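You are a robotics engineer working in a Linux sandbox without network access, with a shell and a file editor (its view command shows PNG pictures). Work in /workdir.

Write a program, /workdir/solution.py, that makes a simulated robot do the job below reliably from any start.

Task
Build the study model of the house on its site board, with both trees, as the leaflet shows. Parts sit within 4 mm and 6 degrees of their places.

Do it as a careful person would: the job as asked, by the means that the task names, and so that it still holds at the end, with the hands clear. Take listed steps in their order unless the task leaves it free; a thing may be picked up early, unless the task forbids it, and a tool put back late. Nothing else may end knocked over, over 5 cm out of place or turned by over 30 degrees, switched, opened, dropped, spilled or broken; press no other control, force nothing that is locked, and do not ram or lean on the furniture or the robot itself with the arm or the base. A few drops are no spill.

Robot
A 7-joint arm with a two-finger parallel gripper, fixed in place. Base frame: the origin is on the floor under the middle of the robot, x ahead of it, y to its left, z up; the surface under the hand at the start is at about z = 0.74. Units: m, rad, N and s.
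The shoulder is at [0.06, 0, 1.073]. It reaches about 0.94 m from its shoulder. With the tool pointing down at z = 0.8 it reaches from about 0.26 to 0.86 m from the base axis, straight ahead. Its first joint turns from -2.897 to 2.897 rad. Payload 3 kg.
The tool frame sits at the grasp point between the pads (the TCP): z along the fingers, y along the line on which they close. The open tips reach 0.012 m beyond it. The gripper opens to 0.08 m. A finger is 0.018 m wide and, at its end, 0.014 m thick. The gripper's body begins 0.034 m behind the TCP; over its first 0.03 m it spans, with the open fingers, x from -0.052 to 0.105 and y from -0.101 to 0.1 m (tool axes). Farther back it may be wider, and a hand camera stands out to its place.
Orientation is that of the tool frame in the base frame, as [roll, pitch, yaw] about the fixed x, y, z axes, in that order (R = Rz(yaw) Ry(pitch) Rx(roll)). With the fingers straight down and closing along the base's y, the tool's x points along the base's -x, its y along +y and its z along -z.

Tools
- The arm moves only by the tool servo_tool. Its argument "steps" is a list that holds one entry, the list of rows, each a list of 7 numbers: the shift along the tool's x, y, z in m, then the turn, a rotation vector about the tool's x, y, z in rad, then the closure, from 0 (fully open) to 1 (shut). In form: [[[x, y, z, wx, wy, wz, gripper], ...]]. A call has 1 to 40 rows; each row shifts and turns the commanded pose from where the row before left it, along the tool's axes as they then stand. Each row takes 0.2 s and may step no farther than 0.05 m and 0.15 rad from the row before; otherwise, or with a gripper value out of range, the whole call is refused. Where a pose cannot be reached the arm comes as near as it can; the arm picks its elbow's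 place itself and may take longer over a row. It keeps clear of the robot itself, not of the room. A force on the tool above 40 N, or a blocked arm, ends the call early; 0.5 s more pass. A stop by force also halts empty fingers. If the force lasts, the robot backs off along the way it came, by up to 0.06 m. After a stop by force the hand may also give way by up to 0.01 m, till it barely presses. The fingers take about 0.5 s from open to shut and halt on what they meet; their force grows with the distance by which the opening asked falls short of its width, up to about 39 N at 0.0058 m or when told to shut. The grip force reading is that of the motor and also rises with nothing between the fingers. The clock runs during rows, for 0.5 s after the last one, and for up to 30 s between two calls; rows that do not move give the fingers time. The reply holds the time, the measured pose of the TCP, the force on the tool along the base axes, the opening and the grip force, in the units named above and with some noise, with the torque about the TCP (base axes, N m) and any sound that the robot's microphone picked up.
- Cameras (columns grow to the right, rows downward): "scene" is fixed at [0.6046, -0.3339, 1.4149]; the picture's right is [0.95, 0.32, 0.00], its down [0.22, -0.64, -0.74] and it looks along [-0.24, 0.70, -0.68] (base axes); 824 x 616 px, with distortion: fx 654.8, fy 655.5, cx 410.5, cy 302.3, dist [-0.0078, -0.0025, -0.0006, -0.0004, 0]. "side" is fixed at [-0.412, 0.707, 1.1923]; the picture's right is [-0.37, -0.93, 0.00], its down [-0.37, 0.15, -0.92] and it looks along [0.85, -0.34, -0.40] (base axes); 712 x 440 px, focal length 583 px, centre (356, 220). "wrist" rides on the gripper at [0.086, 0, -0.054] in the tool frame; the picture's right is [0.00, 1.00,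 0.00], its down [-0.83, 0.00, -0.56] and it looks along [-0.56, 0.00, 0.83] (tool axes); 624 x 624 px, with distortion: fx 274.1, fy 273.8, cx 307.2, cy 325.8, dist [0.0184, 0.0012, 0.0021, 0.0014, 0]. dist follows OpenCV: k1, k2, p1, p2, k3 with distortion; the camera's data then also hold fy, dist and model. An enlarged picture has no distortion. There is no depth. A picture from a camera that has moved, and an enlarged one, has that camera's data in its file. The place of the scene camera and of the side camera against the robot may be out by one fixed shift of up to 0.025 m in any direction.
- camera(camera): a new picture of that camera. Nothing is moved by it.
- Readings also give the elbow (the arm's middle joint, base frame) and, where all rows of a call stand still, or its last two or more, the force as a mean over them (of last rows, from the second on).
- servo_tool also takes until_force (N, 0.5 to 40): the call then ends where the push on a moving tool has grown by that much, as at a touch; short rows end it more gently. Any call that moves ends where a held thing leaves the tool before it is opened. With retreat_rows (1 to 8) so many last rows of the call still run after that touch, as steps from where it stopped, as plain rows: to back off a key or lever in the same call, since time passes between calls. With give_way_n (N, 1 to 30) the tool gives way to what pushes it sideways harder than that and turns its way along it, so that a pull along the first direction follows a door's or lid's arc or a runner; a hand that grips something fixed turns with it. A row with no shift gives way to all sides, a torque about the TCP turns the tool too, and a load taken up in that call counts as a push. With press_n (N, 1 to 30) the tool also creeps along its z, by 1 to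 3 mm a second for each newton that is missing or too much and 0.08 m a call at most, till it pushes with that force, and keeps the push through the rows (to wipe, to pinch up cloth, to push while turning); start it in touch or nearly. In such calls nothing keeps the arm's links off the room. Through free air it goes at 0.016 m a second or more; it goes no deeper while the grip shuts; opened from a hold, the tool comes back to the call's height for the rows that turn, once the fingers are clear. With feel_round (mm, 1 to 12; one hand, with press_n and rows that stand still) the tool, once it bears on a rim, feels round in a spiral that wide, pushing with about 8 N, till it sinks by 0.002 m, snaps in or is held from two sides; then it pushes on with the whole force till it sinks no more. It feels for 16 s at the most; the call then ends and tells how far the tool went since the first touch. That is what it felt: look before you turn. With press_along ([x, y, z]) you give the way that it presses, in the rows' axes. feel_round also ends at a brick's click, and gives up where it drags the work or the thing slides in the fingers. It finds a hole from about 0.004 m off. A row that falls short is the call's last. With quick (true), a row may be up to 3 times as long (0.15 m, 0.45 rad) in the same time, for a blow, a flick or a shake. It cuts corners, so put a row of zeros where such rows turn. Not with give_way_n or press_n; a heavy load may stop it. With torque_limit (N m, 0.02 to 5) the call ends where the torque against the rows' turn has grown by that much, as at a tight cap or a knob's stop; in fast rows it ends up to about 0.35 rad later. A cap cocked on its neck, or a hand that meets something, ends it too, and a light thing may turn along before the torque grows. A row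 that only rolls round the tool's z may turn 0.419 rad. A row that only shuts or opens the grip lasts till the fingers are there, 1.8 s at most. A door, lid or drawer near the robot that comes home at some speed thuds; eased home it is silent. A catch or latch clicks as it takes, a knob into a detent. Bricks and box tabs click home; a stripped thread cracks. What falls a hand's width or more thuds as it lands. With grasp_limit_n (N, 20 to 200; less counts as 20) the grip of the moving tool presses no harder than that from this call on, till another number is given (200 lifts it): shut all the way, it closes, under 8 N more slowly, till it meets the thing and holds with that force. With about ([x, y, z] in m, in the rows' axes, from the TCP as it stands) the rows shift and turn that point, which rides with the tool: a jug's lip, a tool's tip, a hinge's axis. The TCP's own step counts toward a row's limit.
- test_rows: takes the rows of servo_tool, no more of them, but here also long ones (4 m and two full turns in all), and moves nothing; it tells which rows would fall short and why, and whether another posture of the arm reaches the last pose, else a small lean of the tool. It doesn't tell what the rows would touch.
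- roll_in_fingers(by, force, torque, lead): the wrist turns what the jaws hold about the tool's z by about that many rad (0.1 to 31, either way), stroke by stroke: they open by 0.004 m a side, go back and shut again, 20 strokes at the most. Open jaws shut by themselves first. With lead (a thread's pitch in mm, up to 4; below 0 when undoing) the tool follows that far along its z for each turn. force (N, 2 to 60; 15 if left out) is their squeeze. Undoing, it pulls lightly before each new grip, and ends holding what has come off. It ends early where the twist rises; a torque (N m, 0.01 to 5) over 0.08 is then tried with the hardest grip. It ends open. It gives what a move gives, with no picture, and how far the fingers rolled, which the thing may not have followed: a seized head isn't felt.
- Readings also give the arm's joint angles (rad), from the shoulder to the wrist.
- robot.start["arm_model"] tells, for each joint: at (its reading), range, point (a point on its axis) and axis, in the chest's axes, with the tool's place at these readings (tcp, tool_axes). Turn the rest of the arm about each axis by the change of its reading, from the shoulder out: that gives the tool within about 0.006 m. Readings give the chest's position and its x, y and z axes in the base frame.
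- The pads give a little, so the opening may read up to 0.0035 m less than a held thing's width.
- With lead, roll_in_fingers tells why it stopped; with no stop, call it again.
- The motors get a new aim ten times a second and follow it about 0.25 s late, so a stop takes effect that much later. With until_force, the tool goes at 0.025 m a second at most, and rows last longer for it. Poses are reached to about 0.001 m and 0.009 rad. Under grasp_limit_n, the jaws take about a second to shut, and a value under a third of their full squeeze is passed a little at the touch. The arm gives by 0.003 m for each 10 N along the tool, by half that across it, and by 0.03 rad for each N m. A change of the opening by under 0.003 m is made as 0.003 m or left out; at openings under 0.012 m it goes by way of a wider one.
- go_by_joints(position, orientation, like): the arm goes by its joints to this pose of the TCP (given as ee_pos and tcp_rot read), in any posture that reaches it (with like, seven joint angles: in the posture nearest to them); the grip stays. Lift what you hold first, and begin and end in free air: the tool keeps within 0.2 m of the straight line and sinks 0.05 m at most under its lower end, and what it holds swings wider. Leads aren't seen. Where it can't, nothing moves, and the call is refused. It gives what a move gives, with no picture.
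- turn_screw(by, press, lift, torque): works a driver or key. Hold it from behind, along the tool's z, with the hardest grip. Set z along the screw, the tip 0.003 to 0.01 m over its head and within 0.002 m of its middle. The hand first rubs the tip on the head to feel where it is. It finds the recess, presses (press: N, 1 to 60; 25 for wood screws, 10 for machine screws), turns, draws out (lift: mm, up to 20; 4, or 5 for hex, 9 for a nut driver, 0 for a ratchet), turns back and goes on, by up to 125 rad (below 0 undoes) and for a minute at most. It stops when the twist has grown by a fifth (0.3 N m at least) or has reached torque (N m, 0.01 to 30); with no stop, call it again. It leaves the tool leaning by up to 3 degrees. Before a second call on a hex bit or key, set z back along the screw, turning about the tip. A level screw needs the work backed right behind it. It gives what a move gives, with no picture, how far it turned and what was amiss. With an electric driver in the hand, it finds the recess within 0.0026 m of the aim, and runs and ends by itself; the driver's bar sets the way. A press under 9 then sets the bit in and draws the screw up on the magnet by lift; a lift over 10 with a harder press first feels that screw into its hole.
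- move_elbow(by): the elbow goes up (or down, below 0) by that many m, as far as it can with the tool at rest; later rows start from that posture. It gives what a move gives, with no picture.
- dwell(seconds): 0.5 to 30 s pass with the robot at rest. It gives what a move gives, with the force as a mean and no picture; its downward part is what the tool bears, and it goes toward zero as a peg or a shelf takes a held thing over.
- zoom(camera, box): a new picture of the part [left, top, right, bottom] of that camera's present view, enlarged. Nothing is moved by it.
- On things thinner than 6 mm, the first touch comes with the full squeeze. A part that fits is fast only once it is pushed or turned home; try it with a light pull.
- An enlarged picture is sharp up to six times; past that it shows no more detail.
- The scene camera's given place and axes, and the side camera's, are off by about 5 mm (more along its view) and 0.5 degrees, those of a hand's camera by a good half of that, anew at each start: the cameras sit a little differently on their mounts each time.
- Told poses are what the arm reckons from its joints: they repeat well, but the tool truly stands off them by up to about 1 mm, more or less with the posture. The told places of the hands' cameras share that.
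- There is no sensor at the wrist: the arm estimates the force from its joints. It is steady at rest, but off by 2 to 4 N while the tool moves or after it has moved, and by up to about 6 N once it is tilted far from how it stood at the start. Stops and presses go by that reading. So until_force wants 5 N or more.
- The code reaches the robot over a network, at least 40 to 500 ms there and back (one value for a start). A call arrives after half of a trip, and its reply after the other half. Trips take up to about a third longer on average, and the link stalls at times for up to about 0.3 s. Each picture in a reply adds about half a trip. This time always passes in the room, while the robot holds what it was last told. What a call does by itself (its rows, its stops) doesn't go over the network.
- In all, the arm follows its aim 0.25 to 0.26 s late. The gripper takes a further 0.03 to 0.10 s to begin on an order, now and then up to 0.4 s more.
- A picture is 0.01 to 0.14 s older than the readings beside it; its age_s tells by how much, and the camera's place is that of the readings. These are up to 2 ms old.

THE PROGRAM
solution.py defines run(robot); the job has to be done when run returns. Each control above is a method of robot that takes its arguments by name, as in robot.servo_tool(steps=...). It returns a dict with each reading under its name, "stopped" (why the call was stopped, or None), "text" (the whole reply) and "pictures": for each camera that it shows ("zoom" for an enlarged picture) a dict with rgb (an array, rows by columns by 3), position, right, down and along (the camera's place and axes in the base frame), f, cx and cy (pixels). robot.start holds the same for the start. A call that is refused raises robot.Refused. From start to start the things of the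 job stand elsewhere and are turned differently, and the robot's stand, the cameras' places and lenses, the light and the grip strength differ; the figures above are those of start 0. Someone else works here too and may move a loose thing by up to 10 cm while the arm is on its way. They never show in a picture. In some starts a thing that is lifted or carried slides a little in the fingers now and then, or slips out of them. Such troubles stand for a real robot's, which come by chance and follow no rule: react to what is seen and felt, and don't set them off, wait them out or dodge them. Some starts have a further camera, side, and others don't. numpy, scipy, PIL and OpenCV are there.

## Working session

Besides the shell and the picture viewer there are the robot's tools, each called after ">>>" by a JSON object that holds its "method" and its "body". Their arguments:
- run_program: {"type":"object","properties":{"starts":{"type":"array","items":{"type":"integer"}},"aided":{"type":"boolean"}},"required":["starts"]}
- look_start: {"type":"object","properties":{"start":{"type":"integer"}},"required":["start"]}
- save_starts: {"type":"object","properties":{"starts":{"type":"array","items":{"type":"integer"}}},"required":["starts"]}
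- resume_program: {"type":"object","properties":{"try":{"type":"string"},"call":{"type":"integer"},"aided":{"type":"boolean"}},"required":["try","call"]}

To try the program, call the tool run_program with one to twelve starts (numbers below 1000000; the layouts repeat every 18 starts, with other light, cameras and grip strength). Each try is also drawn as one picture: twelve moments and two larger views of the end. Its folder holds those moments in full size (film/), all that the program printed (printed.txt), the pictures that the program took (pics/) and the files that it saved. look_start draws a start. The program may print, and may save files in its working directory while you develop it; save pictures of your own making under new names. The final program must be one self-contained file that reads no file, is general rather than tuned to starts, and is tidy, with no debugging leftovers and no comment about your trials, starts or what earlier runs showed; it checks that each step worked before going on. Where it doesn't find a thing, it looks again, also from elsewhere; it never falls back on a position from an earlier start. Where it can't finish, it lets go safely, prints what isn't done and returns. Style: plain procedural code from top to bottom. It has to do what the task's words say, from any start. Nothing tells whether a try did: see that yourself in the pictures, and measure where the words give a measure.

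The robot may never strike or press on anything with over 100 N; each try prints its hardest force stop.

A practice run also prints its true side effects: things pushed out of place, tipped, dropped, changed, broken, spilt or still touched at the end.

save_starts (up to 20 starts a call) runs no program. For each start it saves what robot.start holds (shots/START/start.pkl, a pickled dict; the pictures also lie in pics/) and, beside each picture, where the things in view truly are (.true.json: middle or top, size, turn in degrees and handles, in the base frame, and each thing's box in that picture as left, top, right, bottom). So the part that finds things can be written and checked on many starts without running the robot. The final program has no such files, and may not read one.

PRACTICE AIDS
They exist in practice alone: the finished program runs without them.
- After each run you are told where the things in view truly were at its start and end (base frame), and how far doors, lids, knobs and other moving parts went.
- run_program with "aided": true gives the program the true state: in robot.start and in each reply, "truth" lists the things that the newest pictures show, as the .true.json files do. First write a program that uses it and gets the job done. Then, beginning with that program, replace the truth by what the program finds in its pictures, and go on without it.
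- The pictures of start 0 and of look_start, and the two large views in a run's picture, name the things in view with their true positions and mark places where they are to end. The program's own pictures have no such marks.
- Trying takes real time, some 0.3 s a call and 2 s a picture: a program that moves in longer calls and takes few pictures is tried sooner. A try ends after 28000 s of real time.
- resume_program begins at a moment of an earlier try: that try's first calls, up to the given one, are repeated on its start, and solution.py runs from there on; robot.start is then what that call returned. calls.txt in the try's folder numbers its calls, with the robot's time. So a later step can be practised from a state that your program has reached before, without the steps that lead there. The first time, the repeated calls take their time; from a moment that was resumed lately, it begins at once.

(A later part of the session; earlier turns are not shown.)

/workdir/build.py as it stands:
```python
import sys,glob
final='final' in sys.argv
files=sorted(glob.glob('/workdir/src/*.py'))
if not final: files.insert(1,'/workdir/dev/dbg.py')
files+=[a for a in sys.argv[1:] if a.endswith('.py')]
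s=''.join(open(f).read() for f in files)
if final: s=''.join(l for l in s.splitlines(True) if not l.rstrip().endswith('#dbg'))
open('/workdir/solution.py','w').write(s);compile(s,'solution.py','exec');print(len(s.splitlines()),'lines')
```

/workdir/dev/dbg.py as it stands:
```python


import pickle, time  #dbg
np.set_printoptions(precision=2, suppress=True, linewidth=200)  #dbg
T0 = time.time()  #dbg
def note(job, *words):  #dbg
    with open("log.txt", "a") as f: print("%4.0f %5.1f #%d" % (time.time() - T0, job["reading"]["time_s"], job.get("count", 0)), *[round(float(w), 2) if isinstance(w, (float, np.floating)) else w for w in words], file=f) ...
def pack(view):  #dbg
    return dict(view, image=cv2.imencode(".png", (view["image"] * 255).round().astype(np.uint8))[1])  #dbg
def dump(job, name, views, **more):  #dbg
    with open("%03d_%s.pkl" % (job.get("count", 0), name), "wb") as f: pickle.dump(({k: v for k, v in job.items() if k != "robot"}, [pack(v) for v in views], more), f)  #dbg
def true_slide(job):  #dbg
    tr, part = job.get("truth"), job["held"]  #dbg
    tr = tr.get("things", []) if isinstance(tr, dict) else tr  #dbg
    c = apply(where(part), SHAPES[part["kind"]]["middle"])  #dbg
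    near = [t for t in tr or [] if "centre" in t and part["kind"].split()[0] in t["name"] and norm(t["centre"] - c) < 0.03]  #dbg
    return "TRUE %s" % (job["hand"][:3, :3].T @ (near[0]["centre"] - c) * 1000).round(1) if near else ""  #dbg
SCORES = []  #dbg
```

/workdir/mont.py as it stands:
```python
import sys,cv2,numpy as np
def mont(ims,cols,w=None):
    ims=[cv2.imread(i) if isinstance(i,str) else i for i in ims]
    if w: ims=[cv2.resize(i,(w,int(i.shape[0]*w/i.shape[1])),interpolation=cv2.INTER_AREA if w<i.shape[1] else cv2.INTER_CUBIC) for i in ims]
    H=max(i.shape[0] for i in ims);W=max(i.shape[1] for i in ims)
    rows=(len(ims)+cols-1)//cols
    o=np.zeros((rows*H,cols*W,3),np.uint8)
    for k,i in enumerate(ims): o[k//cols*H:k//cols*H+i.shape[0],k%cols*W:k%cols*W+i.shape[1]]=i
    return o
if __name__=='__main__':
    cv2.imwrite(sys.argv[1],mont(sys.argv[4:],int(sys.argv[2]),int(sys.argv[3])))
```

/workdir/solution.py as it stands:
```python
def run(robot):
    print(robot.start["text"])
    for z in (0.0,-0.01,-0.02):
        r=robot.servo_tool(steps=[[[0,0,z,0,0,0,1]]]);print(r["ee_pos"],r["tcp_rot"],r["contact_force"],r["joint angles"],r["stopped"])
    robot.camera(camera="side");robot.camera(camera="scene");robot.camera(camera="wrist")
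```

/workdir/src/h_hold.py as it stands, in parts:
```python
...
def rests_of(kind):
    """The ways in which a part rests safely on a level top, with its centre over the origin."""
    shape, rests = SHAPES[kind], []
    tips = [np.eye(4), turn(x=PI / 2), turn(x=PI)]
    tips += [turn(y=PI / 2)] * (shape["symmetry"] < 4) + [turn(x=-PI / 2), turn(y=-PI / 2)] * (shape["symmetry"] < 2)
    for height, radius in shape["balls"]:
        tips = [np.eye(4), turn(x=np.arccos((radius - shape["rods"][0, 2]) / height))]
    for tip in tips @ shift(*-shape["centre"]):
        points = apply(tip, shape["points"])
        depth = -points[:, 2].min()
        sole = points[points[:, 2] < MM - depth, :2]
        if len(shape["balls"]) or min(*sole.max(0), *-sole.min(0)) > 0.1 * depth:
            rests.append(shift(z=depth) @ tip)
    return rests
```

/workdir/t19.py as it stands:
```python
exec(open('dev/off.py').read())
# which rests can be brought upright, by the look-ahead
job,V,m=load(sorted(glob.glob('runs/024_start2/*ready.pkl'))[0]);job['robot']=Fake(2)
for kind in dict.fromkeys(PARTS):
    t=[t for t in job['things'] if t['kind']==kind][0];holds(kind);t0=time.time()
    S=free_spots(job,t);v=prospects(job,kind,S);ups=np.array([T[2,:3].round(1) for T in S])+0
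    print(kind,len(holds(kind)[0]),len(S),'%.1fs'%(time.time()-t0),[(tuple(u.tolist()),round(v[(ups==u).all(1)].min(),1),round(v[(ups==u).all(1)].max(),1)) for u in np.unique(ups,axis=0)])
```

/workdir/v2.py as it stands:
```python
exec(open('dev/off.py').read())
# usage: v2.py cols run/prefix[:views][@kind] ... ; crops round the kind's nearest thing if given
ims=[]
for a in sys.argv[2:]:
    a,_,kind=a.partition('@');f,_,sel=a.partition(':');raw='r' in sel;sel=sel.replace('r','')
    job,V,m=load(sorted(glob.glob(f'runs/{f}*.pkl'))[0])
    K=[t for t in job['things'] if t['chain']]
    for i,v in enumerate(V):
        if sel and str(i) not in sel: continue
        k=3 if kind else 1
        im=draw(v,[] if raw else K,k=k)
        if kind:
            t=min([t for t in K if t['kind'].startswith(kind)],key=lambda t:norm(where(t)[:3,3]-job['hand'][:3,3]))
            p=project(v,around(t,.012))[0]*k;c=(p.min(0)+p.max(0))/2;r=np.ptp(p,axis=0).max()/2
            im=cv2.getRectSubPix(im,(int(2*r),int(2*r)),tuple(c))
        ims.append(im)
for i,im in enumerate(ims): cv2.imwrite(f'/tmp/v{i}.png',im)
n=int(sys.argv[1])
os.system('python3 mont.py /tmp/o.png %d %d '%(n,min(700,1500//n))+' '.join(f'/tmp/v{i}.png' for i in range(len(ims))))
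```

```bash
cd /workdir && sed -i 's/> 0.1 \* depth:/> 0.05 * depth:/' src/h_hold.py && python3 t19.py | sed 's/np.float64//g' | grep -E "^(long|beam|roof|column|stair)"; cat t9.py; python3 t9.py 1 2>&1 | cut -c1-170 | tail -60
```

```text
column 13268 96 0.6s [((0.0, 0.0, -1.0), (17.9), (21.6)), ((0.0, 0.0, 1.0), (0.0), (0.0)), ((0.0, 1.0, 0.0), (9.1), (99.0))]
staircase 10762 128 0.7s [((-1.0, 0.0, 0.0), (7.6), (11.1)), ((0.0, -1.0, 0.0), (12.6), (19.0)), ((0.0, 0.0, 1.0), (0.0), (0.0)), ((0.0, 1.0, 0.0), (12.6), (18.0))]
long slab 20902 164 1.8s [((-1.0, 0.0, 0.0), (9.3), (13.9)), ((0.0, -1.0, 0.0), (17.6), (18.7)), ((0.0, 0.0, -1.0), (18.4), (25.5)), ((0.0, 0.0, 1.0), (0.0), (0.0)), ((0.0, 1.0, 0.0), (17.6), (18.7)), ((1.0, 0.0, 0.0), (9.2), (13.7))]
beam 18596 116 1.1s [((-1.0, 0.0, 0.0), (8.6), (13.3)), ((0.0, 0.0, -1.0), (17.2), (23.2)), ((0.0, 0.0, 1.0), (0.0), (0.0)), ((0.0, 1.0, 0.0), (18.6), (99.0))]
roof 19762 72 0.7s [((0.0, 0.0, -1.0), (99.0), (99.0)), ((0.0, 0.0, 1.0), (0.0), (0.0)), ((0.0, 1.0, 0.0), (10.5), (13.9))]
exec(open('dev/off.py').read())
def note(*a): pass
def main():
  for s in map(int,sys.argv[1:]):
    job,V,_=load(f'dev/lab{s}.pkl');ref=[(t['kind'],where(t)) for t in known(job)];t0=time.time()
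    for v in V: v['cast']=colour_cast(v['image']);v['robot'][0]=(hand_shape(.08),)+v['robot'][0][1:]
    for t in job['things'][1:]: t['found']=False;t['chain']=[]
    o=[];job['top']=job['shoulder'][:2]+ring(16)[:,:2];find_top(job,V);o.append('top %.2f'%cv2.contourArea(job['top'].astype('f4')))
    for t in 2*job['things'][1:]:
        if not t['found']: find(job,t,V)
    for t in job['things'][1:]:
        e=min([apart(t['kind'],where(t),T)*1000 for k,T in ref if k==t['kind']],default=-1) if t['found'] else 999
        if e>1.5 or t['score']<.8: o.append('%s e%.1f s%.2f'%(t['kind'],e,t['score']))
    print(s,'%.0fs'%(time.time()-t0),'; '.join(o))
if os.environ.get('PROF'):
    import cProfile,pstats;cProfile.run('main()','/tmp/p');pstats.Stats('/tmp/p').sort_stats('cumtime').print_stats(22)
else: main()
1 60s top 1.87; leaflet e-1.0 s0.71; column rack e0.1 s0.76; blue wall e147.7 s0.96; window wall e999.0 s0.49; column e3.0 s0.77; column e0.9 s0.77; column e0.8 s0.73; co
```

```bash
cd /workdir && python3 build.py
```

```text
1830 lines
```

>>> {"method": "run_program", "body": {"starts": [39,41,42,43,44,45], "aided": true}}

```text
start 39: the program ran to its end; ended at 2001 s after 1651 calls; force stops 0; side effects: none; picture: runs/026_start39/film.png
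truly, at the start (base frame, m): site board middle [0.451, 0.48, 0.749], turned -56.0 degrees; window wall middle [0.335, 0.736, 0.778], turned -60.0 degrees; red wall middle [0.253, 0.738, 0.778], turned -60.0 degrees; blue wall middle [0.234, 0.63, 0.778], turned -60.0 degrees; model column middle [0.603, 0.299, 0.782], turned -39.0 degrees; model column middle [0.642, 0.268, 0.782], turned -39.0 degrees; model column middle [0.637, 0.342, 0.782], turned -39.0 degrees; model column middle [0.676, 0.311, 0.782], turned -39.0 degrees; model staircase middle [0.726, 0.222, 0.778], turned 46.0 degrees; long floor slab middle [0.59, 0.207, 0.746], turned -49.0 degrees; terrace slab middle [0.157, 0.539, 0.746], turned 60.0 degrees; notched wall middle [0.295, 0.665, 0.772], turned -60.0 degrees; notched wall middle [0.193, 0.703, 0.772], turned -60.0 degrees; roof beam middle [0.277, 0.361, 0.748], turned 113.0 degrees; roof beam middle [0.397, 0.33, 0.748], turned -49.0 degrees; roof slab middle [0.557, 0.112, 0.757], turned -53.0 degrees
truly, at the end (base frame, m): site board middle [0.451, 0.481, 0.749], turned -56.0 degrees; window wall middle [0.481, 0.544, 0.78], turned -56.0 degrees; red wall middle [0.43, 0.587, 0.78], turned -146.0 degrees; blue wall middle [0.486, 0.453, 0.78], turned -56.0 degrees; model column middle [0.448, 0.533, 0.784], turned -56.0 degrees; model column middle [0.406, 0.419, 0.784], turned 34.0 degrees; model column middle [0.529, 0.466, 0.784], turned 34.0 degrees; model column middle [0.425, 0.392, 0.784], turned -55.0 degrees; model staircase middle [0.407, 0.476, 0.786], turned -56.0 degrees; long floor slab middle [0.476, 0.521, 0.818], turned -56.0 degrees; terrace slab middle [0.446, 0.426, 0.818], turned -56.0 degrees; notched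 wall middle [0.439, 0.575, 0.843], turned -146.0 degrees; notched wall middle [0.501, 0.484, 0.843], turned -145.0 degrees; roof beam middle [0.458, 0.521, 0.868], turned -55.0 degrees; roof beam middle [0.483, 0.538, 0.868], turned 124.0 degrees; roof slab middle [0.47, 0.53, 0.882], turned 125.0 degrees
actions [1, 1, 1, 1, 1, 1, 1, 1, 1, 1, 1, 1, 2, 1, 1, 1, 4] time 2206 pics 471

start 41: the program ran to its end; ended at 42 s after 34 calls; force stops 0; side effects: none; picture: runs/026_start41/film.png
truly, at the start (base frame, m): site board middle [0.495, -0.032, 0.749], turned -95.0 degrees; window wall middle [0.607, 0.253, 0.778], turned -105.0 degrees; red wall middle [0.55, 0.313, 0.778], turned -105.0 degrees; blue wall middle [0.461, 0.25, 0.778], turned -105.0 degrees; model column middle [0.482, -0.282, 0.782], turned -88.0 degrees; model column middle [0.484, -0.332, 0.782], turned -88.0 degrees; model column middle [0.537, -0.279, 0.782], turned -88.0 degrees; model column middle [0.539, -0.329, 0.782], turned -88.0 degrees; model staircase middle [0.694, -0.381, 0.778], turned -6.0 degrees; long floor slab middle [0.407, -0.361, 0.746], turned -92.0 degrees; terrace slab middle [0.328, 0.235, 0.746], turned 164.0 degrees; notched wall middle [0.528, 0.232, 0.772], turned -105.0 degrees; notched wall middle [0.483, 0.331, 0.772], turned -105.0 degrees; roof beam middle [0.329, -0.01, 0.748], turned 95.0 degrees; roof beam middle [0.285, -0.041, 0.748], turned 98.0 degrees; roof slab middle [0.314, -0.304, 0.757], turned 105.0 degrees
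truly, at the end (base frame, m): site board middle [0.495, -0.032, 0.749], turned -95.0 degrees; window wall middle [0.607, 0.253, 0.778], turned -105.0 degrees; red wall middle [0.55, 0.313, 0.778], turned -105.0 degrees; blue wall middle [0.461, 0.25, 0.778], turned -105.0 degrees; model column middle [0.482, -0.282, 0.782], turned -88.0 degrees; model column middle [0.484, -0.332, 0.782], turned -88.0 degrees; model column middle [0.537, -0.279, 0.782], turned -88.0 degrees; model column middle [0.539, -0.329, 0.782], turned -88.0 degrees; model staircase middle [0.694, -0.381, 0.778], turned -6.0 degrees; long floor slab middle [0.407, -0.361, 0.746], turned -92.0 degrees; terrace slab middle [0.328, 0.235, 0.746], turned 164.0 degrees; notched wall middle [0.528, 0.232, 0.772], turned -105.0 degrees; notched wall middle [0.483, 0.331, 0.772], turned -105.0 degrees; roof beam middle [0.329, -0.01, 0.748], turned 95.0 degrees; roof beam middle [0.285, -0.041, 0.748], turned 98.0 degrees; roof slab middle [0.314, -0.304, 0.757], turned 105.0 degrees
Gave up: the site board was not found. Not done: blue wall, red wall, window wall, column, column, column, column, staircase, long slab, terrace slab, notched wall, notched wall, beam, beam, roof, tree, tree.

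start 42: the program ran to its end; ended at 314 s after 201 calls; force stops 0; side effects: am wall blue is still touched; picture: runs/026_start42/film.png
truly, at the start (base frame, m): site board middle [0.456, 0.287, 0.749], turned -52.0 degrees; window wall middle [0.316, 0.574, 0.778], turned -74.0 degrees; red wall middle [0.237, 0.595, 0.778], turned -74.0 degrees; blue wall middle [0.194, 0.494, 0.778], turned -74.0 degrees; model column middle [0.635, 0.163, 0.782], turned -46.0 degrees; model column middle [0.669, 0.128, 0.782], turned -46.0 degrees; model column middle [0.674, 0.202, 0.782], turned -46.0 degrees; model column middle [0.709, 0.166, 0.782], turned -46.0 degrees; model staircase middle [0.77, 0.007, 0.778], turned -53.0 degrees; long floor slab middle [0.634, 0.011, 0.746], turned -41.0 degrees; terrace slab middle [0.112, 0.399, 0.746], turned -54.0 degrees; notched wall middle [0.261, 0.514, 0.772], turned -74.0 degrees; notched wall middle [0.17, 0.575, 0.772], turned -74.0 degrees; roof beam middle [0.258, 0.242, 0.748], turned -26.0 degrees; roof beam middle [0.401, 0.129, 0.748], turned -46.0 degrees; roof slab middle [0.569, -0.05, 0.757], turned -53.0 degrees
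truly, at the end (base frame, m): site board middle [0.456, 0.287, 0.749], turned -52.0 degrees; window wall middle [0.316, 0.574, 0.778], turned -74.0 degrees; red wall middle [0.237, 0.595, 0.778], turned -74.0 degrees; blue wall middle [0.394, 0.228, 1.019], turned -109.0 degrees; model column middle [0.635, 0.163, 0.782], turned -46.0 degrees; model column middle [0.669, 0.128, 0.782], turned -46.0 degrees; model column middle [0.674, 0.202, 0.782], turned -46.0 degrees; model column middle [0.709, 0.166, 0.782], turned -46.0 degrees; model staircase middle [0.77, 0.007, 0.778], turned -53.0 degrees; long floor slab middle [0.634, 0.011, 0.746], turned -41.0 degrees; terrace slab middle [0.112, 0.399, 0.746], turned -54.0 degrees; notched wall middle [0.05, 0.705, 0.766], turned 45.0 degrees; notched wall middle [0.17, 0.575, 0.772], turned -74.0 degrees; roof beam middle [0.258, 0.242, 0.748], turned -26.0 degrees; roof beam middle [0.401, 0.129, 0.748], turned -46.0 degrees; roof slab middle [0.569, -0.05, 0.757], turned -53.0 degrees
actions [8, 0, 0, 0, 0, 0, 0, 0, 0, 0, 0, 0, 0, 0, 0, 0, 0] time 357 pics 51
Gave up: the arm was stopped (stopped in row 4: the arm was blocked (hand on something outside); the commanded pose is now the measured one). Not done: blue wall, red wall, window wall, column, column, column, column, staircase, long slab, terrace slab, notched wall, notched wall, beam, beam, roof, tree, tree.

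start 43: the program ran to its end; ended at 2545 s after 1631 calls; force stops 0; side effects: none; picture: runs/026_start43/film.png
truly, at the start (base frame, m): site board middle [0.489, 0.3, 0.749], turned 30.0 degrees; window wall middle [0.357, 0.542, 0.778], turned -63.0 degrees; red wall middle [0.276, 0.548, 0.778], turned -63.0 degrees; blue wall middle [0.252, 0.441, 0.778], turned -63.0 degrees; model column middle [0.649, 0.174, 0.782], turned -47.0 degrees; model column middle [0.683, 0.137, 0.782], turned -47.0 degrees; model column middle [0.689, 0.211, 0.782], turned -47.0 degrees; model column middle [0.723, 0.175, 0.782], turned -47.0 degrees; model staircase middle [0.907, 0.191, 0.778], turned 124.0 degrees; long floor slab middle [0.611, 0.081, 0.746], turned -61.0 degrees; terrace slab middle [0.119, 0.409, 0.746], turned -50.0 degrees; notched wall middle [0.314, 0.473, 0.772], turned -63.0 degrees; notched wall middle [0.214, 0.516, 0.772], turned -63.0 degrees; roof beam middle [0.207, 0.332, 0.748], turned 168.0 degrees; roof beam middle [0.385, 0.094, 0.748], turned -41.0 degrees; roof slab middle [0.543, -0.031, 0.757], turned -47.0 degrees
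truly, at the end (base frame, m): site board middle [0.489, 0.3, 0.749], turned 30.0 degrees; window wall middle [0.428, 0.334, 0.78], turned 30.0 degrees; red wall middle [0.381, 0.287, 0.78], turned -60.0 degrees; blue wall middle [0.518, 0.333, 0.78], turned -150.0 degrees; model column middle [0.437, 0.3, 0.784], turned 31.0 degrees; model column middle [0.575, 0.267, 0.784], turned -151.0 degrees; model column middle [0.51, 0.376, 0.784], turned -151.0 degrees; model column middle [0.547, 0.251, 0.784], turned 119.0 degrees; model staircase middle [0.49, 0.255, 0.786], turned 30.0 degrees; long floor slab middle [0.451, 0.327, 0.818], turned 30.0 degrees; terrace slab middle [0.543, 0.291, 0.818], turned 30.0 degrees; notched wall middle [0.395, 0.295, 0.843], turned -60.0 degrees; notched wall middle [0.49, 0.35, 0.843], turned -60.0 degrees; roof beam middle [0.435, 0.336, 0.868], turned -150.0 degrees; roof beam middle [0.45, 0.31, 0.868], turned -150.0 degrees; roof slab middle [0.442, 0.322, 0.882], turned 30.0 degrees
actions [1, 1, 1, 1, 2, 2, 6, 2, 1, 1, 1, 1, 1, 1, 1, 1, 2] time 2526 pics 502

start 44: the program ran to its end; ended at 1236 s after 1081 calls; force stops 0; side effects: none; picture: runs/026_start44/film.png
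truly, at the start (base frame, m): site board middle [0.385, 0.493, 0.749], turned -136.0 degrees; window wall middle [0.268, 0.727, 0.778], turned -44.0 degrees; red wall middle [0.19, 0.705, 0.778], turned -44.0 degrees; blue wall middle [0.202, 0.596, 0.778], turned -44.0 degrees; model column middle [0.557, 0.275, 0.782], turned -38.0 degrees; model column middle [0.597, 0.245, 0.782], turned -38.0 degrees; model column middle [0.591, 0.319, 0.782], turned -38.0 degrees; model column middle [0.63, 0.288, 0.782], turned -38.0 degrees; model staircase middle [0.435, 0.312, 0.778], turned -124.0 degrees; long floor slab middle [0.534, 0.179, 0.746], turned -42.0 degrees; terrace slab middle [0.127, 0.552, 0.746], turned 40.0 degrees; notched wall middle [0.251, 0.647, 0.772], turned -44.0 degrees; notched wall middle [0.142, 0.654, 0.772], turned -44.0 degrees; roof beam middle [0.3, 0.226, 0.748], turned -58.0 degrees; roof beam middle [0.321, 0.294, 0.748], turned -30.0 degrees; roof slab middle [0.549, 0.049, 0.757], turned -41.0 degrees
truly, at the end (base frame, m): site board middle [0.385, 0.493, 0.749], turned -136.0 degrees; window wall middle [0.453, 0.475, 0.78], turned 44.0 degrees; red wall middle [0.486, 0.533, 0.78], turned -46.0 degrees; blue wall middle [0.365, 0.454, 0.78], turned -136.0 degrees; model column middle [0.435, 0.506, 0.784], turned 134.0 degrees; model column middle [0.316, 0.526, 0.784], turned 43.0 degrees; model column middle [0.384, 0.414, 0.784], turned 134.0 degrees; model column middle [0.293, 0.504, 0.784], turned 44.0 degrees; model staircase middle [0.373, 0.536, 0.786], turned -136.0 degrees; long floor slab middle [0.429, 0.478, 0.818], turned -136.0 degrees; terrace slab middle [0.33, 0.49, 0.818], turned -136.0 degrees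; notched wall middle [0.476, 0.524, 0.843], turned -46.0 degrees; notched wall middle [0.398, 0.446, 0.843], turned -46.0 degrees; roof beam middle [0.448, 0.474, 0.868], turned -135.0 degrees; roof beam middle [0.426, 0.496, 0.868], turned -135.0 degrees; roof slab middle [0.437, 0.485, 0.882], turned -135.0 degrees
actions [1, 1, 1, 1, 1, 1, 1, 1, 1, 1, 1, 1, 1, 1, 1, 2, 1] time 1300 pics 308

start 45: the program ran to its end; ended at 1268 s after 1059 calls; force stops 0; side effects: none; picture: runs/026_start45/film.png
truly, at the start (base frame, m): site board middle [0.374, 0.443, 0.749], turned 136.0 degrees; window wall middle [0.266, 0.74, 0.778], turned -67.0 degrees; red wall middle [0.186, 0.752, 0.778], turned -67.0 degrees; blue wall middle [0.154, 0.647, 0.778], turned -67.0 degrees; model column middle [0.564, 0.271, 0.782], turned -54.0 degrees; model column middle [0.593, 0.231, 0.782], turned -54.0 degrees; model column middle [0.608, 0.304, 0.782], turned -54.0 degrees; model column middle [0.638, 0.263, 0.782], turned -54.0 degrees; model staircase middle [0.783, 0.26, 0.778], turned 53.0 degrees; long floor slab middle [0.552, 0.17, 0.746], turned -48.0 degrees; terrace slab middle [0.049, 0.61, 0.746], turned 43.0 degrees; notched wall middle [0.218, 0.674, 0.772], turned -67.0 degrees; notched wall middle [0.121, 0.724, 0.772], turned -67.0 degrees; roof beam middle [0.204, 0.359, 0.748], turned -55.0 degrees; roof beam middle [0.354, 0.233, 0.748], turned 141.0 degrees; roof slab middle [0.48, 0.098, 0.757], turned -67.0 degrees
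truly, at the end (base frame, m): site board middle [0.374, 0.443, 0.749], turned 136.0 degrees; window wall middle [0.359, 0.375, 0.78], turned -44.0 degrees; red wall middle [0.417, 0.344, 0.78], turned -134.0 degrees; blue wall middle [0.334, 0.462, 0.78], turned -44.0 degrees; model column middle [0.389, 0.393, 0.784], turned 137.0 degrees; model column middle [0.405, 0.513, 0.784], turned 48.0 degrees; model column middle [0.295, 0.441, 0.784], turned -44.0 degrees; model column middle [0.381, 0.535, 0.784], turned -43.0 degrees; model staircase middle [0.417, 0.458, 0.786], turned 136.0 degrees; long floor slab middle [0.36, 0.4, 0.818], turned 136.0 degrees; terrace slab middle [0.369, 0.498, 0.818], turned 136.0 degrees; notched wall middle [0.407, 0.355, 0.843], turned -133.0 degrees; notched wall middle [0.327, 0.431, 0.843], turned -133.0 degrees; roof beam middle [0.357, 0.382, 0.868], turned -44.0 degrees; roof beam middle [0.377, 0.404, 0.868], turned -44.0 degrees; roof slab middle [0.367, 0.393, 0.882], turned -44.0 degrees
actions [1, 1, 1, 1, 2, 1, 1, 1, 1, 1, 1, 1, 1, 1, 1, 1, 1] time 1357 pics 306
```

```bash
cd /workdir && cat > an <<'EOF'
#!/bin/bash
for d in runs/$1*; do r=$(basename $d); echo "== $r"; ./lg $r | awk '/=== step/{s=$4" "$5} /SETBACK|BLOCKED|SLID|REVIEW|STOP|ASIDE|NO HOLD/{print "[" s "] " $0}' | cut -c1-${2:-150}; done
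EOF
chmod +x an; ./an 026; ./lg 026_start41 | cut -c1-200; ./lg 026_start42 | head -45 | cut -c1-170
```

```text
== 026_start39
[3 column] #60 SLID? 0.87 0.94
[3 column] #65 SLID? 0.81 0.93
[3 column] #70 SLID? 0.73 0.95
[12 beam] #185 BLOCKED 14.16 left 4.66 4.0:0.0,0.0,4.3 F-1 6.0:-0.1,0.0,5.5 F-1 8.1:0.0,0.1,8.2 F-2 10.1:-0.3,0.2,9.1 F-2 12.1:-0.3,-0.1,9.5 F2
[12 beam] #192 BLOCKED 14.65 left 1.75 4.0:-0.1,0.0,3.8 F1 6.1:-0.4,0.1,5.9 F0 8.2:-0.4,0.3,8.2 F0 10.3:0.3,-0.1,10.7 F0 12.4:0.2,-0.1,12.6 F1 14.5:0.
[12 beam] #195 BLOCKED 15.91 left 3.01 4.0:-0.2,0.0,4.1 F1 6.3:-0.2,-0.1,6.7 F1 8.6:-0.1,-0.1,9.3 F-0 11.0:-0.1,-0.1,11.6 F0 13.3:-0.3,-0.2,12.5 F3 15
[12 beam] #198 BLOCKED 14.47 left 2.97 4.0:-0.3,0.0,4.0 F0 6.1:-0.7,0.1,6.3 F0 8.2:-0.4,-0.1,8.6 F0 10.2:-0.5,0.1,9.6 F0 12.3:-0.4,0.1,11.4 F1 14.4:-0
[12 beam] #201 BLOCKED 14.55 left 3.05 4.0:-0.2,-0.2,3.7 F-0 6.1:-0.1,0.1,6.2 F-1 8.2:-0.2,0.1,8.2 F-2 10.3:-0.3,0.3,10.3 F-2 12.4:-0.3,-0.1,11.0 F-0 
[12 beam] #202 SLID? 0.85 0.92
[12 beam] #209 BLOCKED 16.66 left 5.16 4.0:-0.1,-0.2,3.7 F-0 6.4:-0.1,-0.2,6.3 F0 8.9:-0.3,-0.2,8.8 F-0 11.3:-0.2,-0.2,11.2 F-1 13.8:0.1,0.1,11.5 F3
[12 beam] #209 SETBACK the beam does not go in
[12 beam] #218 BLOCKED 15.13 left 1.63 4.0:-0.3,0.0,4.5 F-1 6.2:-0.3,-0.2,6.4 F-1 8.4:-0.2,0.0,8.9 F0 10.6:-0.4,-0.2,11.1 F-1 12.8:-0.4,-0.3,11.6 F0 1
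[12 beam] #222 SLID? 0.78 0.9
[15 tree] #265 SLID? 0.74 0.81
[16 tree] #283 SLID? 0.73 0.82
[16 tree] #321 SETBACK the tree does not go in
[16 tree] #330 SLID? 0.74 0.82
[16 tree] #344 SLID? 0.78 0.91
[16 tree] #371 BLOCKED 14.28 left 9.88 4.0:-0.9,-0.2,4.4 F1
[16 tree] #371 SETBACK the tree does not go in
[16 tree] #381 SLID? 0.8 0.91
[16 tree] #385 SLID? 0.73 0.85
[16 tree] #423 SETBACK the tree does not go in
[16 tree] #432 SLID? 0.75 0.85
[16 tree] #436 SLID? 0.74 0.85
== 026_start41
[] #7 SETBACK the site board was not found
[] #14 SETBACK the site board was not found
== 026_start42
[0 blue] #22 STOP stopped in row 4: the held thing left the tool; the commanded pose is now the measured one [0.1933, 0.4941, 0.9023] [1.2, -1.5, 0.6]
[0 blue] #22 SETBACK the blue wall slipped out of the fingers
[0 blue] #28 NO HOLD blue wall (2, 4514) 176 0
[0 blue] #28 NO HOLD blue wall (128, 4514) 424 0
[0 blue] #28 ASIDE notched wall
[0 blue] #33 NO HOLD blue wall (2, 4514) 176 0
[0 blue] #33 ASIDE blue wall
[0 blue] #38 NO HOLD blue wall (2, 3617) 0 0
[0 blue] #38 ASIDE blue wall
[0 blue] #43 ASIDE blue wall
[0 blue] #47 STOP stopped in row 4: the arm was blocked (hand on something outside); the commanded pose is now the measured one [-0.0181, 0.5674, 0.77
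[0 blue] #47 SETBACK the arm was stopped (stopped in row 4: the arm was blocked (hand on something outside); the commanded pose is now the measured on
[0 blue] #48 STOP stopped in row 1: the arm was blocked; the commanded pose is now the measured one [-0.0174, 0.5656, 0.7751] [1.1, 0.8, -0.6] 0.01
[0 blue] #48 SETBACK the arm was stopped (stopped in row 1: the arm was blocked; the commanded pose is now the measured one)
[0 blue] #49 STOP stopped in row 1: the arm was blocked (hand on something outside); the commanded pose is now the measured one [-0.0178, 0.5657, 0.77
[0 blue] #49 SETBACK the arm was stopped (stopped in row 1: the arm was blocked (hand on something outside); the commanded pose is now the measured on
[0 blue] #50 STOP stopped in row 3: the arm was blocked (hand on something outside); the commanded pose is now the measured one [-0.0184, 0.568, 0.773
[0 blue] #50 SETBACK the arm was stopped (stopped in row 3: the arm was blocked (hand on something outside); the commanded pose is now the measured on
[0 blue] #51 STOP stopped in row 4: the arm was blocked (hand on something outside); the commanded pose is now the measured one [-0.0181, 0.5677, 0.77
[0 blue] #51 SETBACK the arm was stopped (stopped in row 4: the arm was blocked (hand on something outside); the commanded pose is now the measured on
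== 026_start43
[1 red] #34 SLID? 0.71 0.99
[3 column] #66 BLOCKED 14.76 left 10.86 4.0:-0.2,-0.3,3.9 F0 6.1:-0.3,-0.3,3.9 F6
[4 column] #93 SLID? 0.81 0.88
[4 column] #105 BLOCKED 14.36 left 9.66 4.0:0.2,-0.1,3.6 F0 6.1:-0.1,-0.3,4.7 F3 8.1:-0.1,-0.4,4.7 F7
[4 column] #108 BLOCKED 14.66 left 9.26 4.0:0.0,-0.4,3.9 F0 6.1:-0.3,-0.2,5.2 F3 8.2:-0.5,-0.1,5.4 F8
[4 column] #114 SLID? 0.82 0.94
[4 column] #123 SETBACK the column does not go in
[5 column] #146 SLID? 0.84 0.93
[5 column] #150 SLID? 0.77 0.94
[5 column] #154 SLID? 0.53 0.9
[5 column] #157 STOP stopped in row 16: the held thing left the tool; the commanded pose is now the measured one [0.548, 0.2505, 0.9039] [0.0, -1.0, -
[5 column] #157 SETBACK the column slipped out of the fingers
[5 column] #163 NO HOLD column (4, 823) 29 0
[6 column] #177 NO HOLD column (4, 823) 29 0
[6 column] #177 NO HOLD column (96, 823) 52 0
[6 column] #177 NO HOLD column (96, 823) 52 0
[6 column] #177 NO HOLD column (96, 823) 52 0
[6 column] #177 NO HOLD column (96, 823) 52 0
[6 column] #177 NO HOLD column (96, 823) 52 0
[6 column] #177 NO HOLD column (96, 823) 52 0
[6 column] #177 NO HOLD column (96, 823) 52 0
[6 column] #177 NO HOLD column (96, 823) 52 0
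[6 column] #177 NO HOLD column (96, 823) 52 0
[6 column] #177 NO HOLD column (96, 823) 52 0
[6 column] #177 NO HOLD column (96, 823) 52 0
[6 column] #177 NO HOLD column (96, 823) 52 0
[6 column] #177 NO HOLD column (96, 823) 52 0
[6 column] #177 NO HOLD column (96, 823) 52 0
[6 column] #177 NO HOLD column (96, 823) 52 0
[6 column] #177 NO HOLD column (96, 823) 52 0
[6 column] #177 NO HOLD column (96, 823) 52 0
[6 column] #177 NO HOLD column (96, 823) 52 0
[6 column] #177 NO HOLD column (96, 823) 52 0
[6 column] #177 NO HOLD column (96, 823) 52 0
[6 column] #177 NO HOLD column (96, 823) 52 0
[6 column] #177 NO HOLD column (96, 823) 52 0
[6 column] #177 NO HOLD column (96, 823) 52 0
[6 column] #177 NO HOLD column (96, 823) 52 0
[6 column] #177 NO HOLD column (96, 823) 52 0
[6 column] #177 NO HOLD column (96, 823) 52 0
[6 column] #177 SETBACK the hand finds no hold on the column
[6 column] #183 NO HOLD column (4, 881) 30 0
[6 column] #183 NO HOLD column (96, 881) 53 0
[6 column] #183 NO HOLD column (96, 881) 53 0
[6 column] #183 NO HOLD column (96, 881) 53 0
[6 column] #183 NO HOLD column (96, 881) 53 0
[6 column] #183 NO HOLD column (96, 881) 53 0
[6 column] #183 NO HOLD column (96, 881) 53 0
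[6 column] #183 NO HOLD column (96, 881) 53 0
[6 column] #183 NO HOLD column (96, 881) 53 0
[6 column] #183 NO HOLD column (96, 881) 53 0
[6 column] #183 NO HOLD column (96, 881) 53 0
[6 column] #183 NO HOLD column (96, 881) 53 0
[6 column] #183 NO HOLD column (96, 881) 53 0
[6 column] #183 NO HOLD column (96, 881) 53 0
[6 column] #183 NO HOLD column (96, 881) 53 0
[6 column] #183 NO HOLD column (96, 881) 53 0
[6 column] #183 NO HOLD column (96, 881) 53 0
[6 column] #183 NO HOLD column (96, 881) 53 0
[6 column] #183 NO HOLD column (96, 881) 53 0
[6 column] #183 NO HOLD column (96, 881) 53 0
[6 column] #183 NO HOLD column (96, 881) 53 0
[6 column] #183 NO HOLD column (96, 881) 53 0
[6 column] #183 NO HOLD column (96, 881) 53 0
[6 column] #183 NO HOLD column (96, 881) 53 0
[6 column] #183 NO HOLD column (96, 881) 53 0
[6 column] #183 NO HOLD column (96, 881) 53 0
[6 column] #183 NO HOLD column (96, 881) 53 0
[6 column] #183 SETBACK the hand finds no hold on the column
[6 column] #189 NO HOLD column (4, 837) 29 0
[6 column] #189 NO HOLD column (96, 837) 52 0
[6 column] #189 NO HOLD column (96, 837) 52 0
[6 column] #189 NO HOLD column (96, 837) 52 0
[6 column] #189 NO HOLD column (96, 837) 52 0
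[6 column] #189 NO HOLD column (96, 837) 52 0
[6 column] #189 NO HOLD column (96, 837) 52 0
[6 column] #189 NO HOLD column (96, 837) 52 0
[6 column] #189 NO HOLD column (96, 837) 52 0
[6 column] #189 NO HOLD column (96, 837) 52 0
[6 column] #189 NO HOLD column (96, 837) 52 0
[6 column] #189 NO HOLD column (96, 837) 52 0
[6 column] #189 NO HOLD column (96, 837) 52 0
[6 column] #189 NO HOLD column (96, 837) 52 0
[6 column] #189 NO HOLD column (96, 837) 52 0
[6 column] #189 NO HOLD column (96, 837) 52 0
[6 column] #189 NO HOLD column (96, 837) 52 0
[6 column] #189 NO HOLD column (96, 837) 52 0
[6 column] #189 NO HOLD column (96, 837) 52 0
[6 column] #189 NO HOLD column (96, 837) 52 0
[6 column] #189 NO HOLD column (96, 837) 52 0
[6 column] #189 NO HOLD column (96, 837) 52 0
[6 column] #189 NO HOLD column (96, 837) 52 0
[6 column] #189 NO HOLD column (96, 837) 52 0
[6 column] #189 NO HOLD column (96, 837) 52 0
[6 column] #189 NO HOLD column (96, 837) 52 0
[6 column] #189 NO HOLD column (96, 837) 52 0
[6 column] #189 SETBACK the hand finds no hold on the column
[6 column] #195 NO HOLD column (4, 823) 29 0
[6 column] #195 ASIDE column
[6 column] #203 ASIDE column
[6 column] #205 REVIEW long slab 0.4 0.63
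[7 staircase] #225 ASIDE staircase
[7 staircase] #243 BLOCKED 15.3 left 11.2 4.0:-0.3,-0.4,3.2 F1 6.2:-0.4,-0.5,4.1 F5
[13 beam] #331 SLID? 0.86 0.98
[13 beam] #338 BLOCKED 15.34 left 4.94 4.0:0.2,-0.1,3.8 F2 6.2:0.2,-0.3,6.0 F0 8.4:0.0,-0.4,7.9 F1 10.7:0.0,0.5,10.1 F2 12.9:-0.1,0.1,10.4 F6
[13 beam] #345 BLOCKED 15.8 left 3.3 4.0:0.2,-0.1,4.7 F1 6.3:0.1,-0.4,6.8 F-0 8.6:0.1,-0.4,9.0 F-0 10.9:0.3,-0.4,10.5 F0 13.2:0.1,-0.6,11.9 F4 15.5:0.
[15 tree] #371 SLID? 0.8 0.87
[15 tree] #375 SLID? 0.69 0.91
[15 tree] #388 BLOCKED 15.63 left 11.53 4.0:0.3,-0.7,4.1 F1
[16 tree] #421 SLID? 0.74 0.86
[16 tree] #425 SLID? 0.64 0.82
[16 tree] #429 SLID? 0.47 0.85
[16 tree] #450 BLOCKED 15.18 left 11.48 4.0:0.0,0.2,3.6 F2 6.2:-0.2,0.1,3.7 F9
[16 tree] #451 SLID? 0.47 0.74
[16 tree] #458 BLOCKED 14.77 left 10.67 4.0:0.0,0.6,3.7 F2 6.1:-0.2,-0.2,4.1 F9
[16 tree] #463 SETBACK the tree does not go in
[16 tree] #472 SLID? 0.76 0.84
== 026_start44
[2 window] #48 BLOCKED 15.48 left 9.58 4.0:0.2,-0.1,3.8 F0 6.2:0.1,-0.1,5.8 F2 8.5:0.3,0.1,5.9 F5
[2 window] #55 BLOCKED 15.51 left 9.31 4.0:-0.2,0.1,4.1 F1 6.3:-0.1,0.0,5.7 F1 8.5:0.0,0.0,6.2 F4
[13 beam] #189 SLID? 0.92 0.98
[15 tree] #238 SLID? 0.68 0.84
[15 tree] #257 SETBACK the tree does not go in
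[15 tree] #266 SLID? 0.82 0.92
== 026_start45
[0 blue] #21 REVIEW leaflet 0.41 0.24
[4 column] #87 STOP stopped in row 4: the held thing left the tool; the commanded pose is now the measured one [0.2938, 0.4409, 0.8556] [-1.3, 1.1, 2.
[4 column] #87 SETBACK the column slipped out of the fingers
[5 column] #114 SLID? 0.84 0.92
[9 terrace] #165 SLID? 0.68 0.98
[13 beam] #216 BLOCKED 14.7 left 4.8 4.0:0.0,0.0,3.9 F2 6.1:0.2,-0.2,6.2 F2 8.2:0.1,-0.3,8.2 F2 10.3:0.0,-0.3,9.7 F4 12.5:-0.3,-0.5,9.9 F10
[13 beam] #223 BLOCKED 14.11 left 5.21 4.0:-0.1,0.0,3.5 F2 6.0:-0.3,0.1,5.7 F1 8.0:-0.2,0.2,7.8 F1 10.1:-0.1,0.1,8.7 F4 12.1:-0.4,-0.2,8.9 F9
[13 beam] #226 BLOCKED 14.27 left 4.17 4.0:0.0,0.0,3.3 F2 6.0:-0.1,-0.4,5.8 F2 8.1:-0.2,-0.1,8.1 F2 10.1:0.0,-0.2,9.6 F2 12.2:-0.3,-0.3,10.1 F6
[13 beam] #229 BLOCKED 14.39 left 4.79 4.0:0.2,-0.3,3.9 F1 6.1:0.0,-0.3,5.6 F1 8.1:0.5,-0.5,7.8 F1 10.2:0.3,-0.4,9.4 F3 12.3:0.3,-0.5,9.6 F7
[13 beam] #232 BLOCKED 14.78 left 4.38 4.0:0.1,-0.3,3.1 F2 6.1:0.2,-0.3,6.3 F2 8.3:0.1,-0.2,8.6 F1 10.4:0.3,-0.5,10.2 F3 12.5:0.2,-0.5,10.4 F6
[14 roof] #243 SLID? 0.58 0.98
[15 tree] #261 SLID? 0.81 0.91
[15 tree] #274 SLID? 0.6 0.87
[15 tree] #281 BLOCKED 14.9 left 1.7 4.0:-0.1,-0.3,3.5 F1 6.1:0.3,0.1,6.0 F1 8.3:0.2,-0.2,8.1 F1 10.4:0.2,0.0,10.5 F1 12.6:0.3,0.1,12.6 F1 14.7:0.4,-0
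[16 tree] #295 SLID? 0.81 0.91
#3 fit site board [0.45, 0.33, 0.5] [0.59 0. 0. ] [488.6 -35.13 744.59] up [-0.01 -0.01 1. ]
#4 fit site board [0.5, 0.42, 0.42] [0.41 0. 0. ] [488.51 -36.49 738.67] up [-0. -0. 1.]
#5 fit site board [0.56, 0.46, 0.43] [0. 0. 0.] [496.01 -32.22 734.14] up [-0. 0. 1.]
#6 fit site board [0.58, 0.47, 0.43] [0.36 0. 0. ] [494.37 -34.56 740.85] up [0. 0.01 1. ]
#7 fit site board [0.36, 0.35, 0.31] [0. 0. 0.] [497.29 -44.64 739.46] up [-0. 0. 1.]
#7 SETBACK the site board was not found
#10 fit site board [0.45, 0.34, 0.5] [0.35 0.35 0. ] [489.11 -37.27 738.58] up [0. 0. 1.]
#11 fit site board [0.5, 0.43, 0.43] [0.38 0. 0. ] [488.63 -36.86 738.17] up [-0. -0. 1.]
#12 fit site board [0.36, 0.31, 0.31] [0.4 0. 0. ] [496.06 -43.65 739.16] up [0.01 -0. 1. ]
#13 fit site board [0.57, 0.46, 0.43] [0. 0. 0.] [495.76 -32.04 734.22] up [-0. 0. 1.]
#14 fit site board [0.13, 0.13, 0.13] [0.3 0.29 0.23] [559.86 -263.75 742.43] up [-0. -0. 1.]
#14 SETBACK the site board was not found
#3 fit site board [0.51, 0.4, 0.49] [0.97 0.41 0.35] [456.8 288.71 738.61] up [0. 0. 1.]
#11 mount [-2.02 -0.73 -2.18 -1.49 2.91 -1.55] table 740.0 [0.99 0.31]
#12 scene [-4.53 -10.73 -21.37 5.06 6.61 -3.32] [0.27 0.39 0.27 0.26 0.24 1. ]
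#13 side [2.12 -8.39 -7.65 0.84 5.42 1.24] [0.68 0.59 0.53 0.56 0.67 0.61 0.99]
#17 fit leaflet [0.45, 0.41, 0.38] [0.75 0.68 0.6 ] [568.02 537.19 742. ] up [0. 0.87 0.49]
#17 fit wall rack [0.57, 0.51, 0.47] [0.74 0.74 0.65] [249.23 554.29 740. ] up [-0. -0. 1.]
#17 fit column rack [0.69, 0.65, 0.57] [0.78 0.78 0.78] [694.81 187.26 740. ] up [0. 0. 1.]
#17 fit blue wall [] [0.98 0.05 0.02] [193.62 494.77 746. ] up [-0. -0. 1.]
#17 fit red wall [] [0.93 0.01] [237.22 595.38 746. ] up [-0. -0. 1.]
#17 fit window wall [] [0.92] [316.3 574.57 746. ] up [-0. -0. 1.]
#17 fit column [] [0.93] [634.52 163.45 746. ] up [0. 0. 1.]
#17 fit column [] [0.95 0. ] [673.86 201.85 746. ] up [0. 0. 1.]
#17 fit column [] [0.92 0. 0. ] [669.3 127.63 746. ] up [0. 0. 1.]
#17 fit column [] [0.92 0. 0. ] [708.83 165.96 746. ] up [0. 0. 1.]
#17 fit staircase [0.51, 0.44, 0.43] [0.93 0.55] [769.64 7.25 740. ] up [-0. 0. 1.]
#17 fit long slab [0.76, 0.71, 0.59] [0.91 0.4 ] [633.85 10.94 740. ] up [-0. 0. 1.]
#17 fit terrace slab [0.61, 0.57, 0.56] [0.95 0.8 0.63] [112.88 399.79 740. ] up [-0. -0. 1.]
#17 fit notched wall [] [0.91 0. 0. ] [260.86 514.21 746. ] up [-0. -0. 1.]
#17 fit notched wall [] [0.86 0.86 0. ] [170.54 575.38 746. ] up [-0. -0. 1.]
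#17 fit beam [0.67, 0.58, 0.5] [0.94] [401.13 129.44 740. ] up [0. 0. 1.]
#17 fit beam [0.58, 0.47, 0.42] [0.95] [257.55 242.21 740. ] up [0. 0. 1.]
#17 fit roof [0.55, 0.36, 0.32] [0.88 0.88 0.88] [568.74 -50.37 740. ] up [0. 0. 1.]
#17 fit tree [0.46, 0.46, 0.16] [0.93] [766.74 286.04 740. ] up [-0. 0. 1.]
#17 fit tree [0.46, 0.16, 0.16] [0.89] [596.29 365.73 740. ] up [-0. 0. 1.]
#18 scene [-3.3 -11.08 -20.91 4.74 5.42 -2.94] [1.]
#19 side [1.83 -8.97 -7.31 0.2 5.68 0.72] [1.]
#19 === step 0 blue wall 1
#19 hold blue wall 1 1 0.0 at [-0. 0. 62.] w 12.0 pick [0.51 -0.54 -0. -0. ] put [0.51 -1.69 0. -0. ]
#22 follow blue wall 0.99 [0.35 -0.07 -0.1 0.05 -1.32 1.91]
#22 closed 11.2 41.2 [0.6, -1.4, 1.6] [-0.13 0.08 0.2 -1.64 -1.32 -0.27]
#22 STOP stopped in row 4: the held thing left the tool; the commanded pose is now the measured one [0.1933, 0.4941, 0.9023] [1.2, -1.5, 0.6] 0.0
#22 SETBACK the blue wall slipped out of the fingers
#22 === step 0 blue wall 2
#28 fit blue wall [0.7, 0.68, 0.67] [0.98 0.97 0.97] [225.01 565.49 761.95] up [0. 1. 0.]
#28 NO HOLD blue wall (2, 4514) 176 0
#28 NO HOLD blue wall (128, 4514) 424 0
#28 hold blue wall 405 1 25.8 at [-0. -10.79 28.66] w 48.0 pick [0.55 -0.16 0. -0.52] put [0.63 -1.43 -0. 1.05]
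#28 hold notched wall 1 1 0.05 at [-0. 0. 50.01] w 12.0 pick [0.55 -0.65 -0. -0. ] put [0.63 -1.44 -0. 0. ]
#28 ASIDE notched wall
#31 follow notched wall 0.99 [0.4 -0.07 0.05 0.05 -1.53 1.51]
#31 closed 11.3 41.2 [0.4, -0.2, 1.2] [0.23 0.26 -0.14 -1.64 -3.53 1.89]
#31 hold notched wall 1 27 0.11 at [0.23 -0. 50.15] w 12.0 pick [0.55 -0.66 -0. 0. ] put [0.71 -2.34 0. -0. ]
#32 grip [0.92 0.93 0.93] [0.02 -0. 0.1 0.98 0.12 -1.84] best [-0.05 0.16 -0.06] TRUE [-0.1 -0. -0.5]
#32 lower 3.94 left 0.24 3.9:0.1,-0.8,3.7 F1
#33 follow notched wall 0.98 [0.4 0.02 -0.04 -0.46 0.76 -0.63]
```

View /workdir/runs/026_start39/film.png

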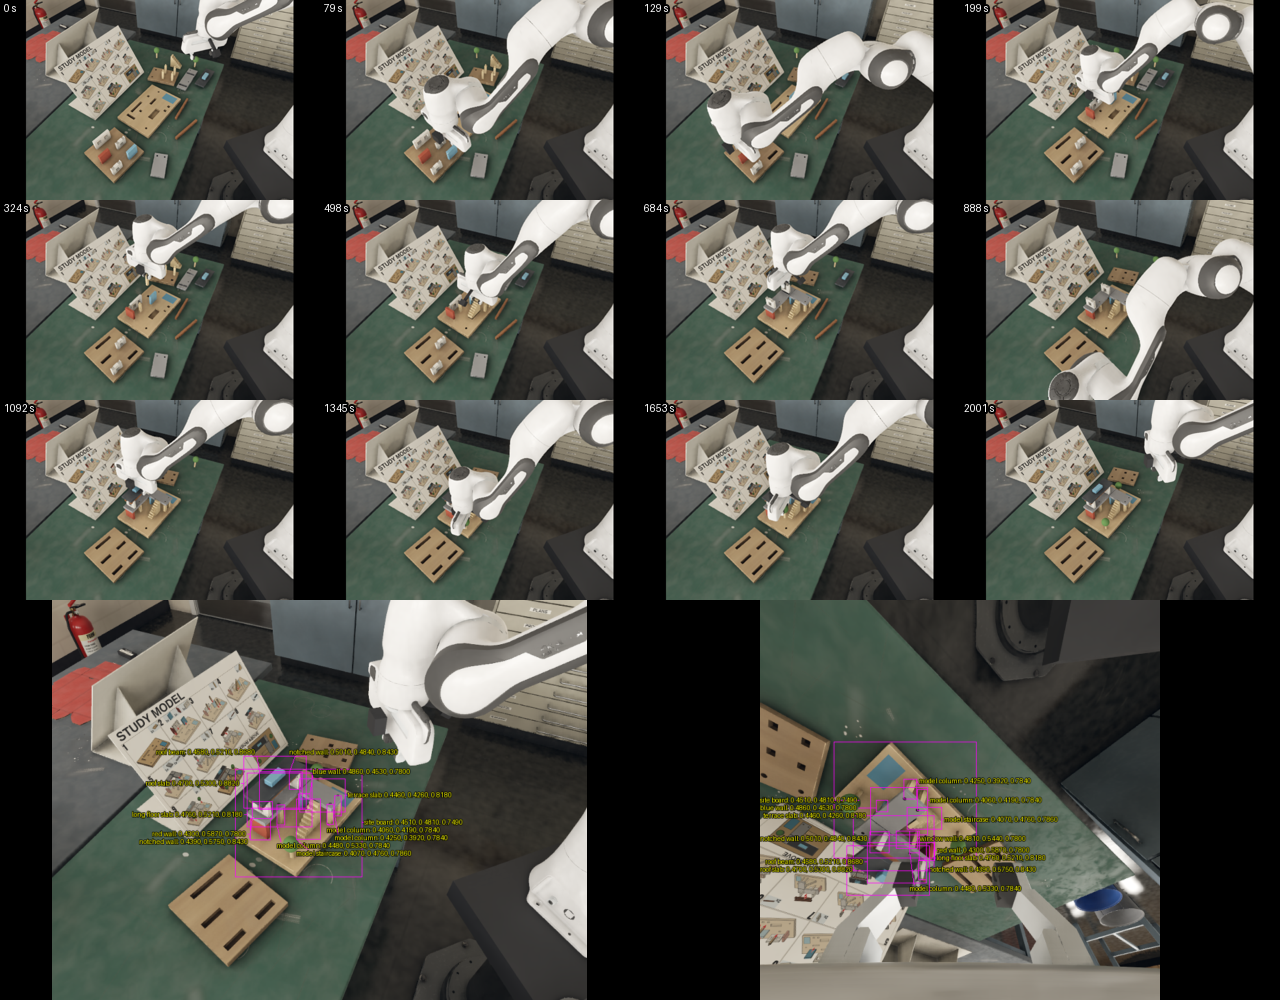

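```bash
cd /workdir && sed -i 's/| cut -c1/| uniq | cut -c1/' an; for s in 39 43 44 45; do echo "== $s"; ./lg 026_start$s | grep confirm | awk '$4<0.8 || ($7>3 && $6>$4+0.04)' | awk '{printf "%s s%s %s/%s d%s; ", $1,$3,$4,$6,$7}'; echo; done; python3 v2.py 4 026_start44/243_confirm@tree 026_start39/288_confirm@tree 2>&1 | tail -1; ls runs/026_start44/24*pkl runs/026_start39/2[89]*confirm.pkl | tr '\n' ' '
```

```text
== 39
#274 s15 0.67/0.72 d1.65; #276 s15 0.74/0.78 d2.04; #292 s16 0.67/0.87 d5.85; #301 s16 0.72/0.88 d5.67; #306 s16 0.68/0.86 d5.77; #311 s16 0.72/0.86 d5.08; #316 s16 0.72/0.88 d5.65; #321 s16 0.65/0.88 d6.05; #339 s16 0.72/0.82 d5.07; #353 s16 0.73/0.87 d5.76; #358 s16 0.71/0.88 d5.55; #363 s16 0.78/0.88 d5.11; #368 s16 0.73/0.89 d6.22; #394 s16 0.69/0.87 d6.41; #403 s16 0.68/0.89 d6.59; #408 s16 0.69/0.87 d5.48; #413 s16 0.68/0.87 d5.71; #418 s16 0.72/0.87 d5.76; #423 s16 0.67/0.89 d6.32; #445 s16 0.7/0.8 d4.58; #454 s16 0.72/0.79 d4.57; #459 s16 0.71/0.79 d5.95; #464 s16 0.73/0.82 d5.06; #469 s16 0.76/0.77 d4.99; 
== 43
#89 s4 0.83/0.93 d4.85; #102 s4 0.78/0.94 d4.76; #113 s4 0.81/0.95 d4.67; #123 s4 0.72/0.89 d4.25; #397 s15 0.68/0.83 d1.64; #399 s15 0.68/0.73 d1.24; #411 s16 0.64/0.78 d6.04; #420 s16 0.69/0.81 d6.75; #441 s16 0.73/0.77 d5.79; #463 s16 0.68/0.86 d5.34; #481 s16 0.7/0.81 d6.18; #490 s16 0.71/0.81 d6.3; #495 s16 0.7/0.79 d5.7; #500 s16 0.78/0.8 d6.36; #502 s16 0.78/0.77 d1.77; 
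== 44
#223 s15 0.7/0.88 d3.49; #232 s15 0.68/0.88 d3.98; #237 s15 0.72/0.86 d3.37; #247 s15 0.72/0.87 d3.19; #252 s15 0.73/0.89 d3.47; #257 s15 0.73/0.88 d3.0; #278 s15 0.73/0.88 d3.27; #287 s15 0.76/0.89 d3.12; #292 s15 0.67/0.88 d2.42; #294 s15 0.76/0.79 d0.7; #308 s16 0.76/0.82 d0.69; 
== 45
#39 s1 0.77/0.96 d1.22; #41 s1 0.71/0.89 d1.52; #64 s3 0.87/0.95 d4.67; #270 s15 0.65/0.85 d4.42; #286 s15 0.77/0.78 d4.11; #304 s16 0.72/0.71 d0.83; 
IndexError: list index out of range
runs/026_start39/292_confirm.pkl runs/026_start44/241_inspect.pkl runs/026_start44/245_gauge.pkl runs/026_start44/247_confirm.pkl 
```

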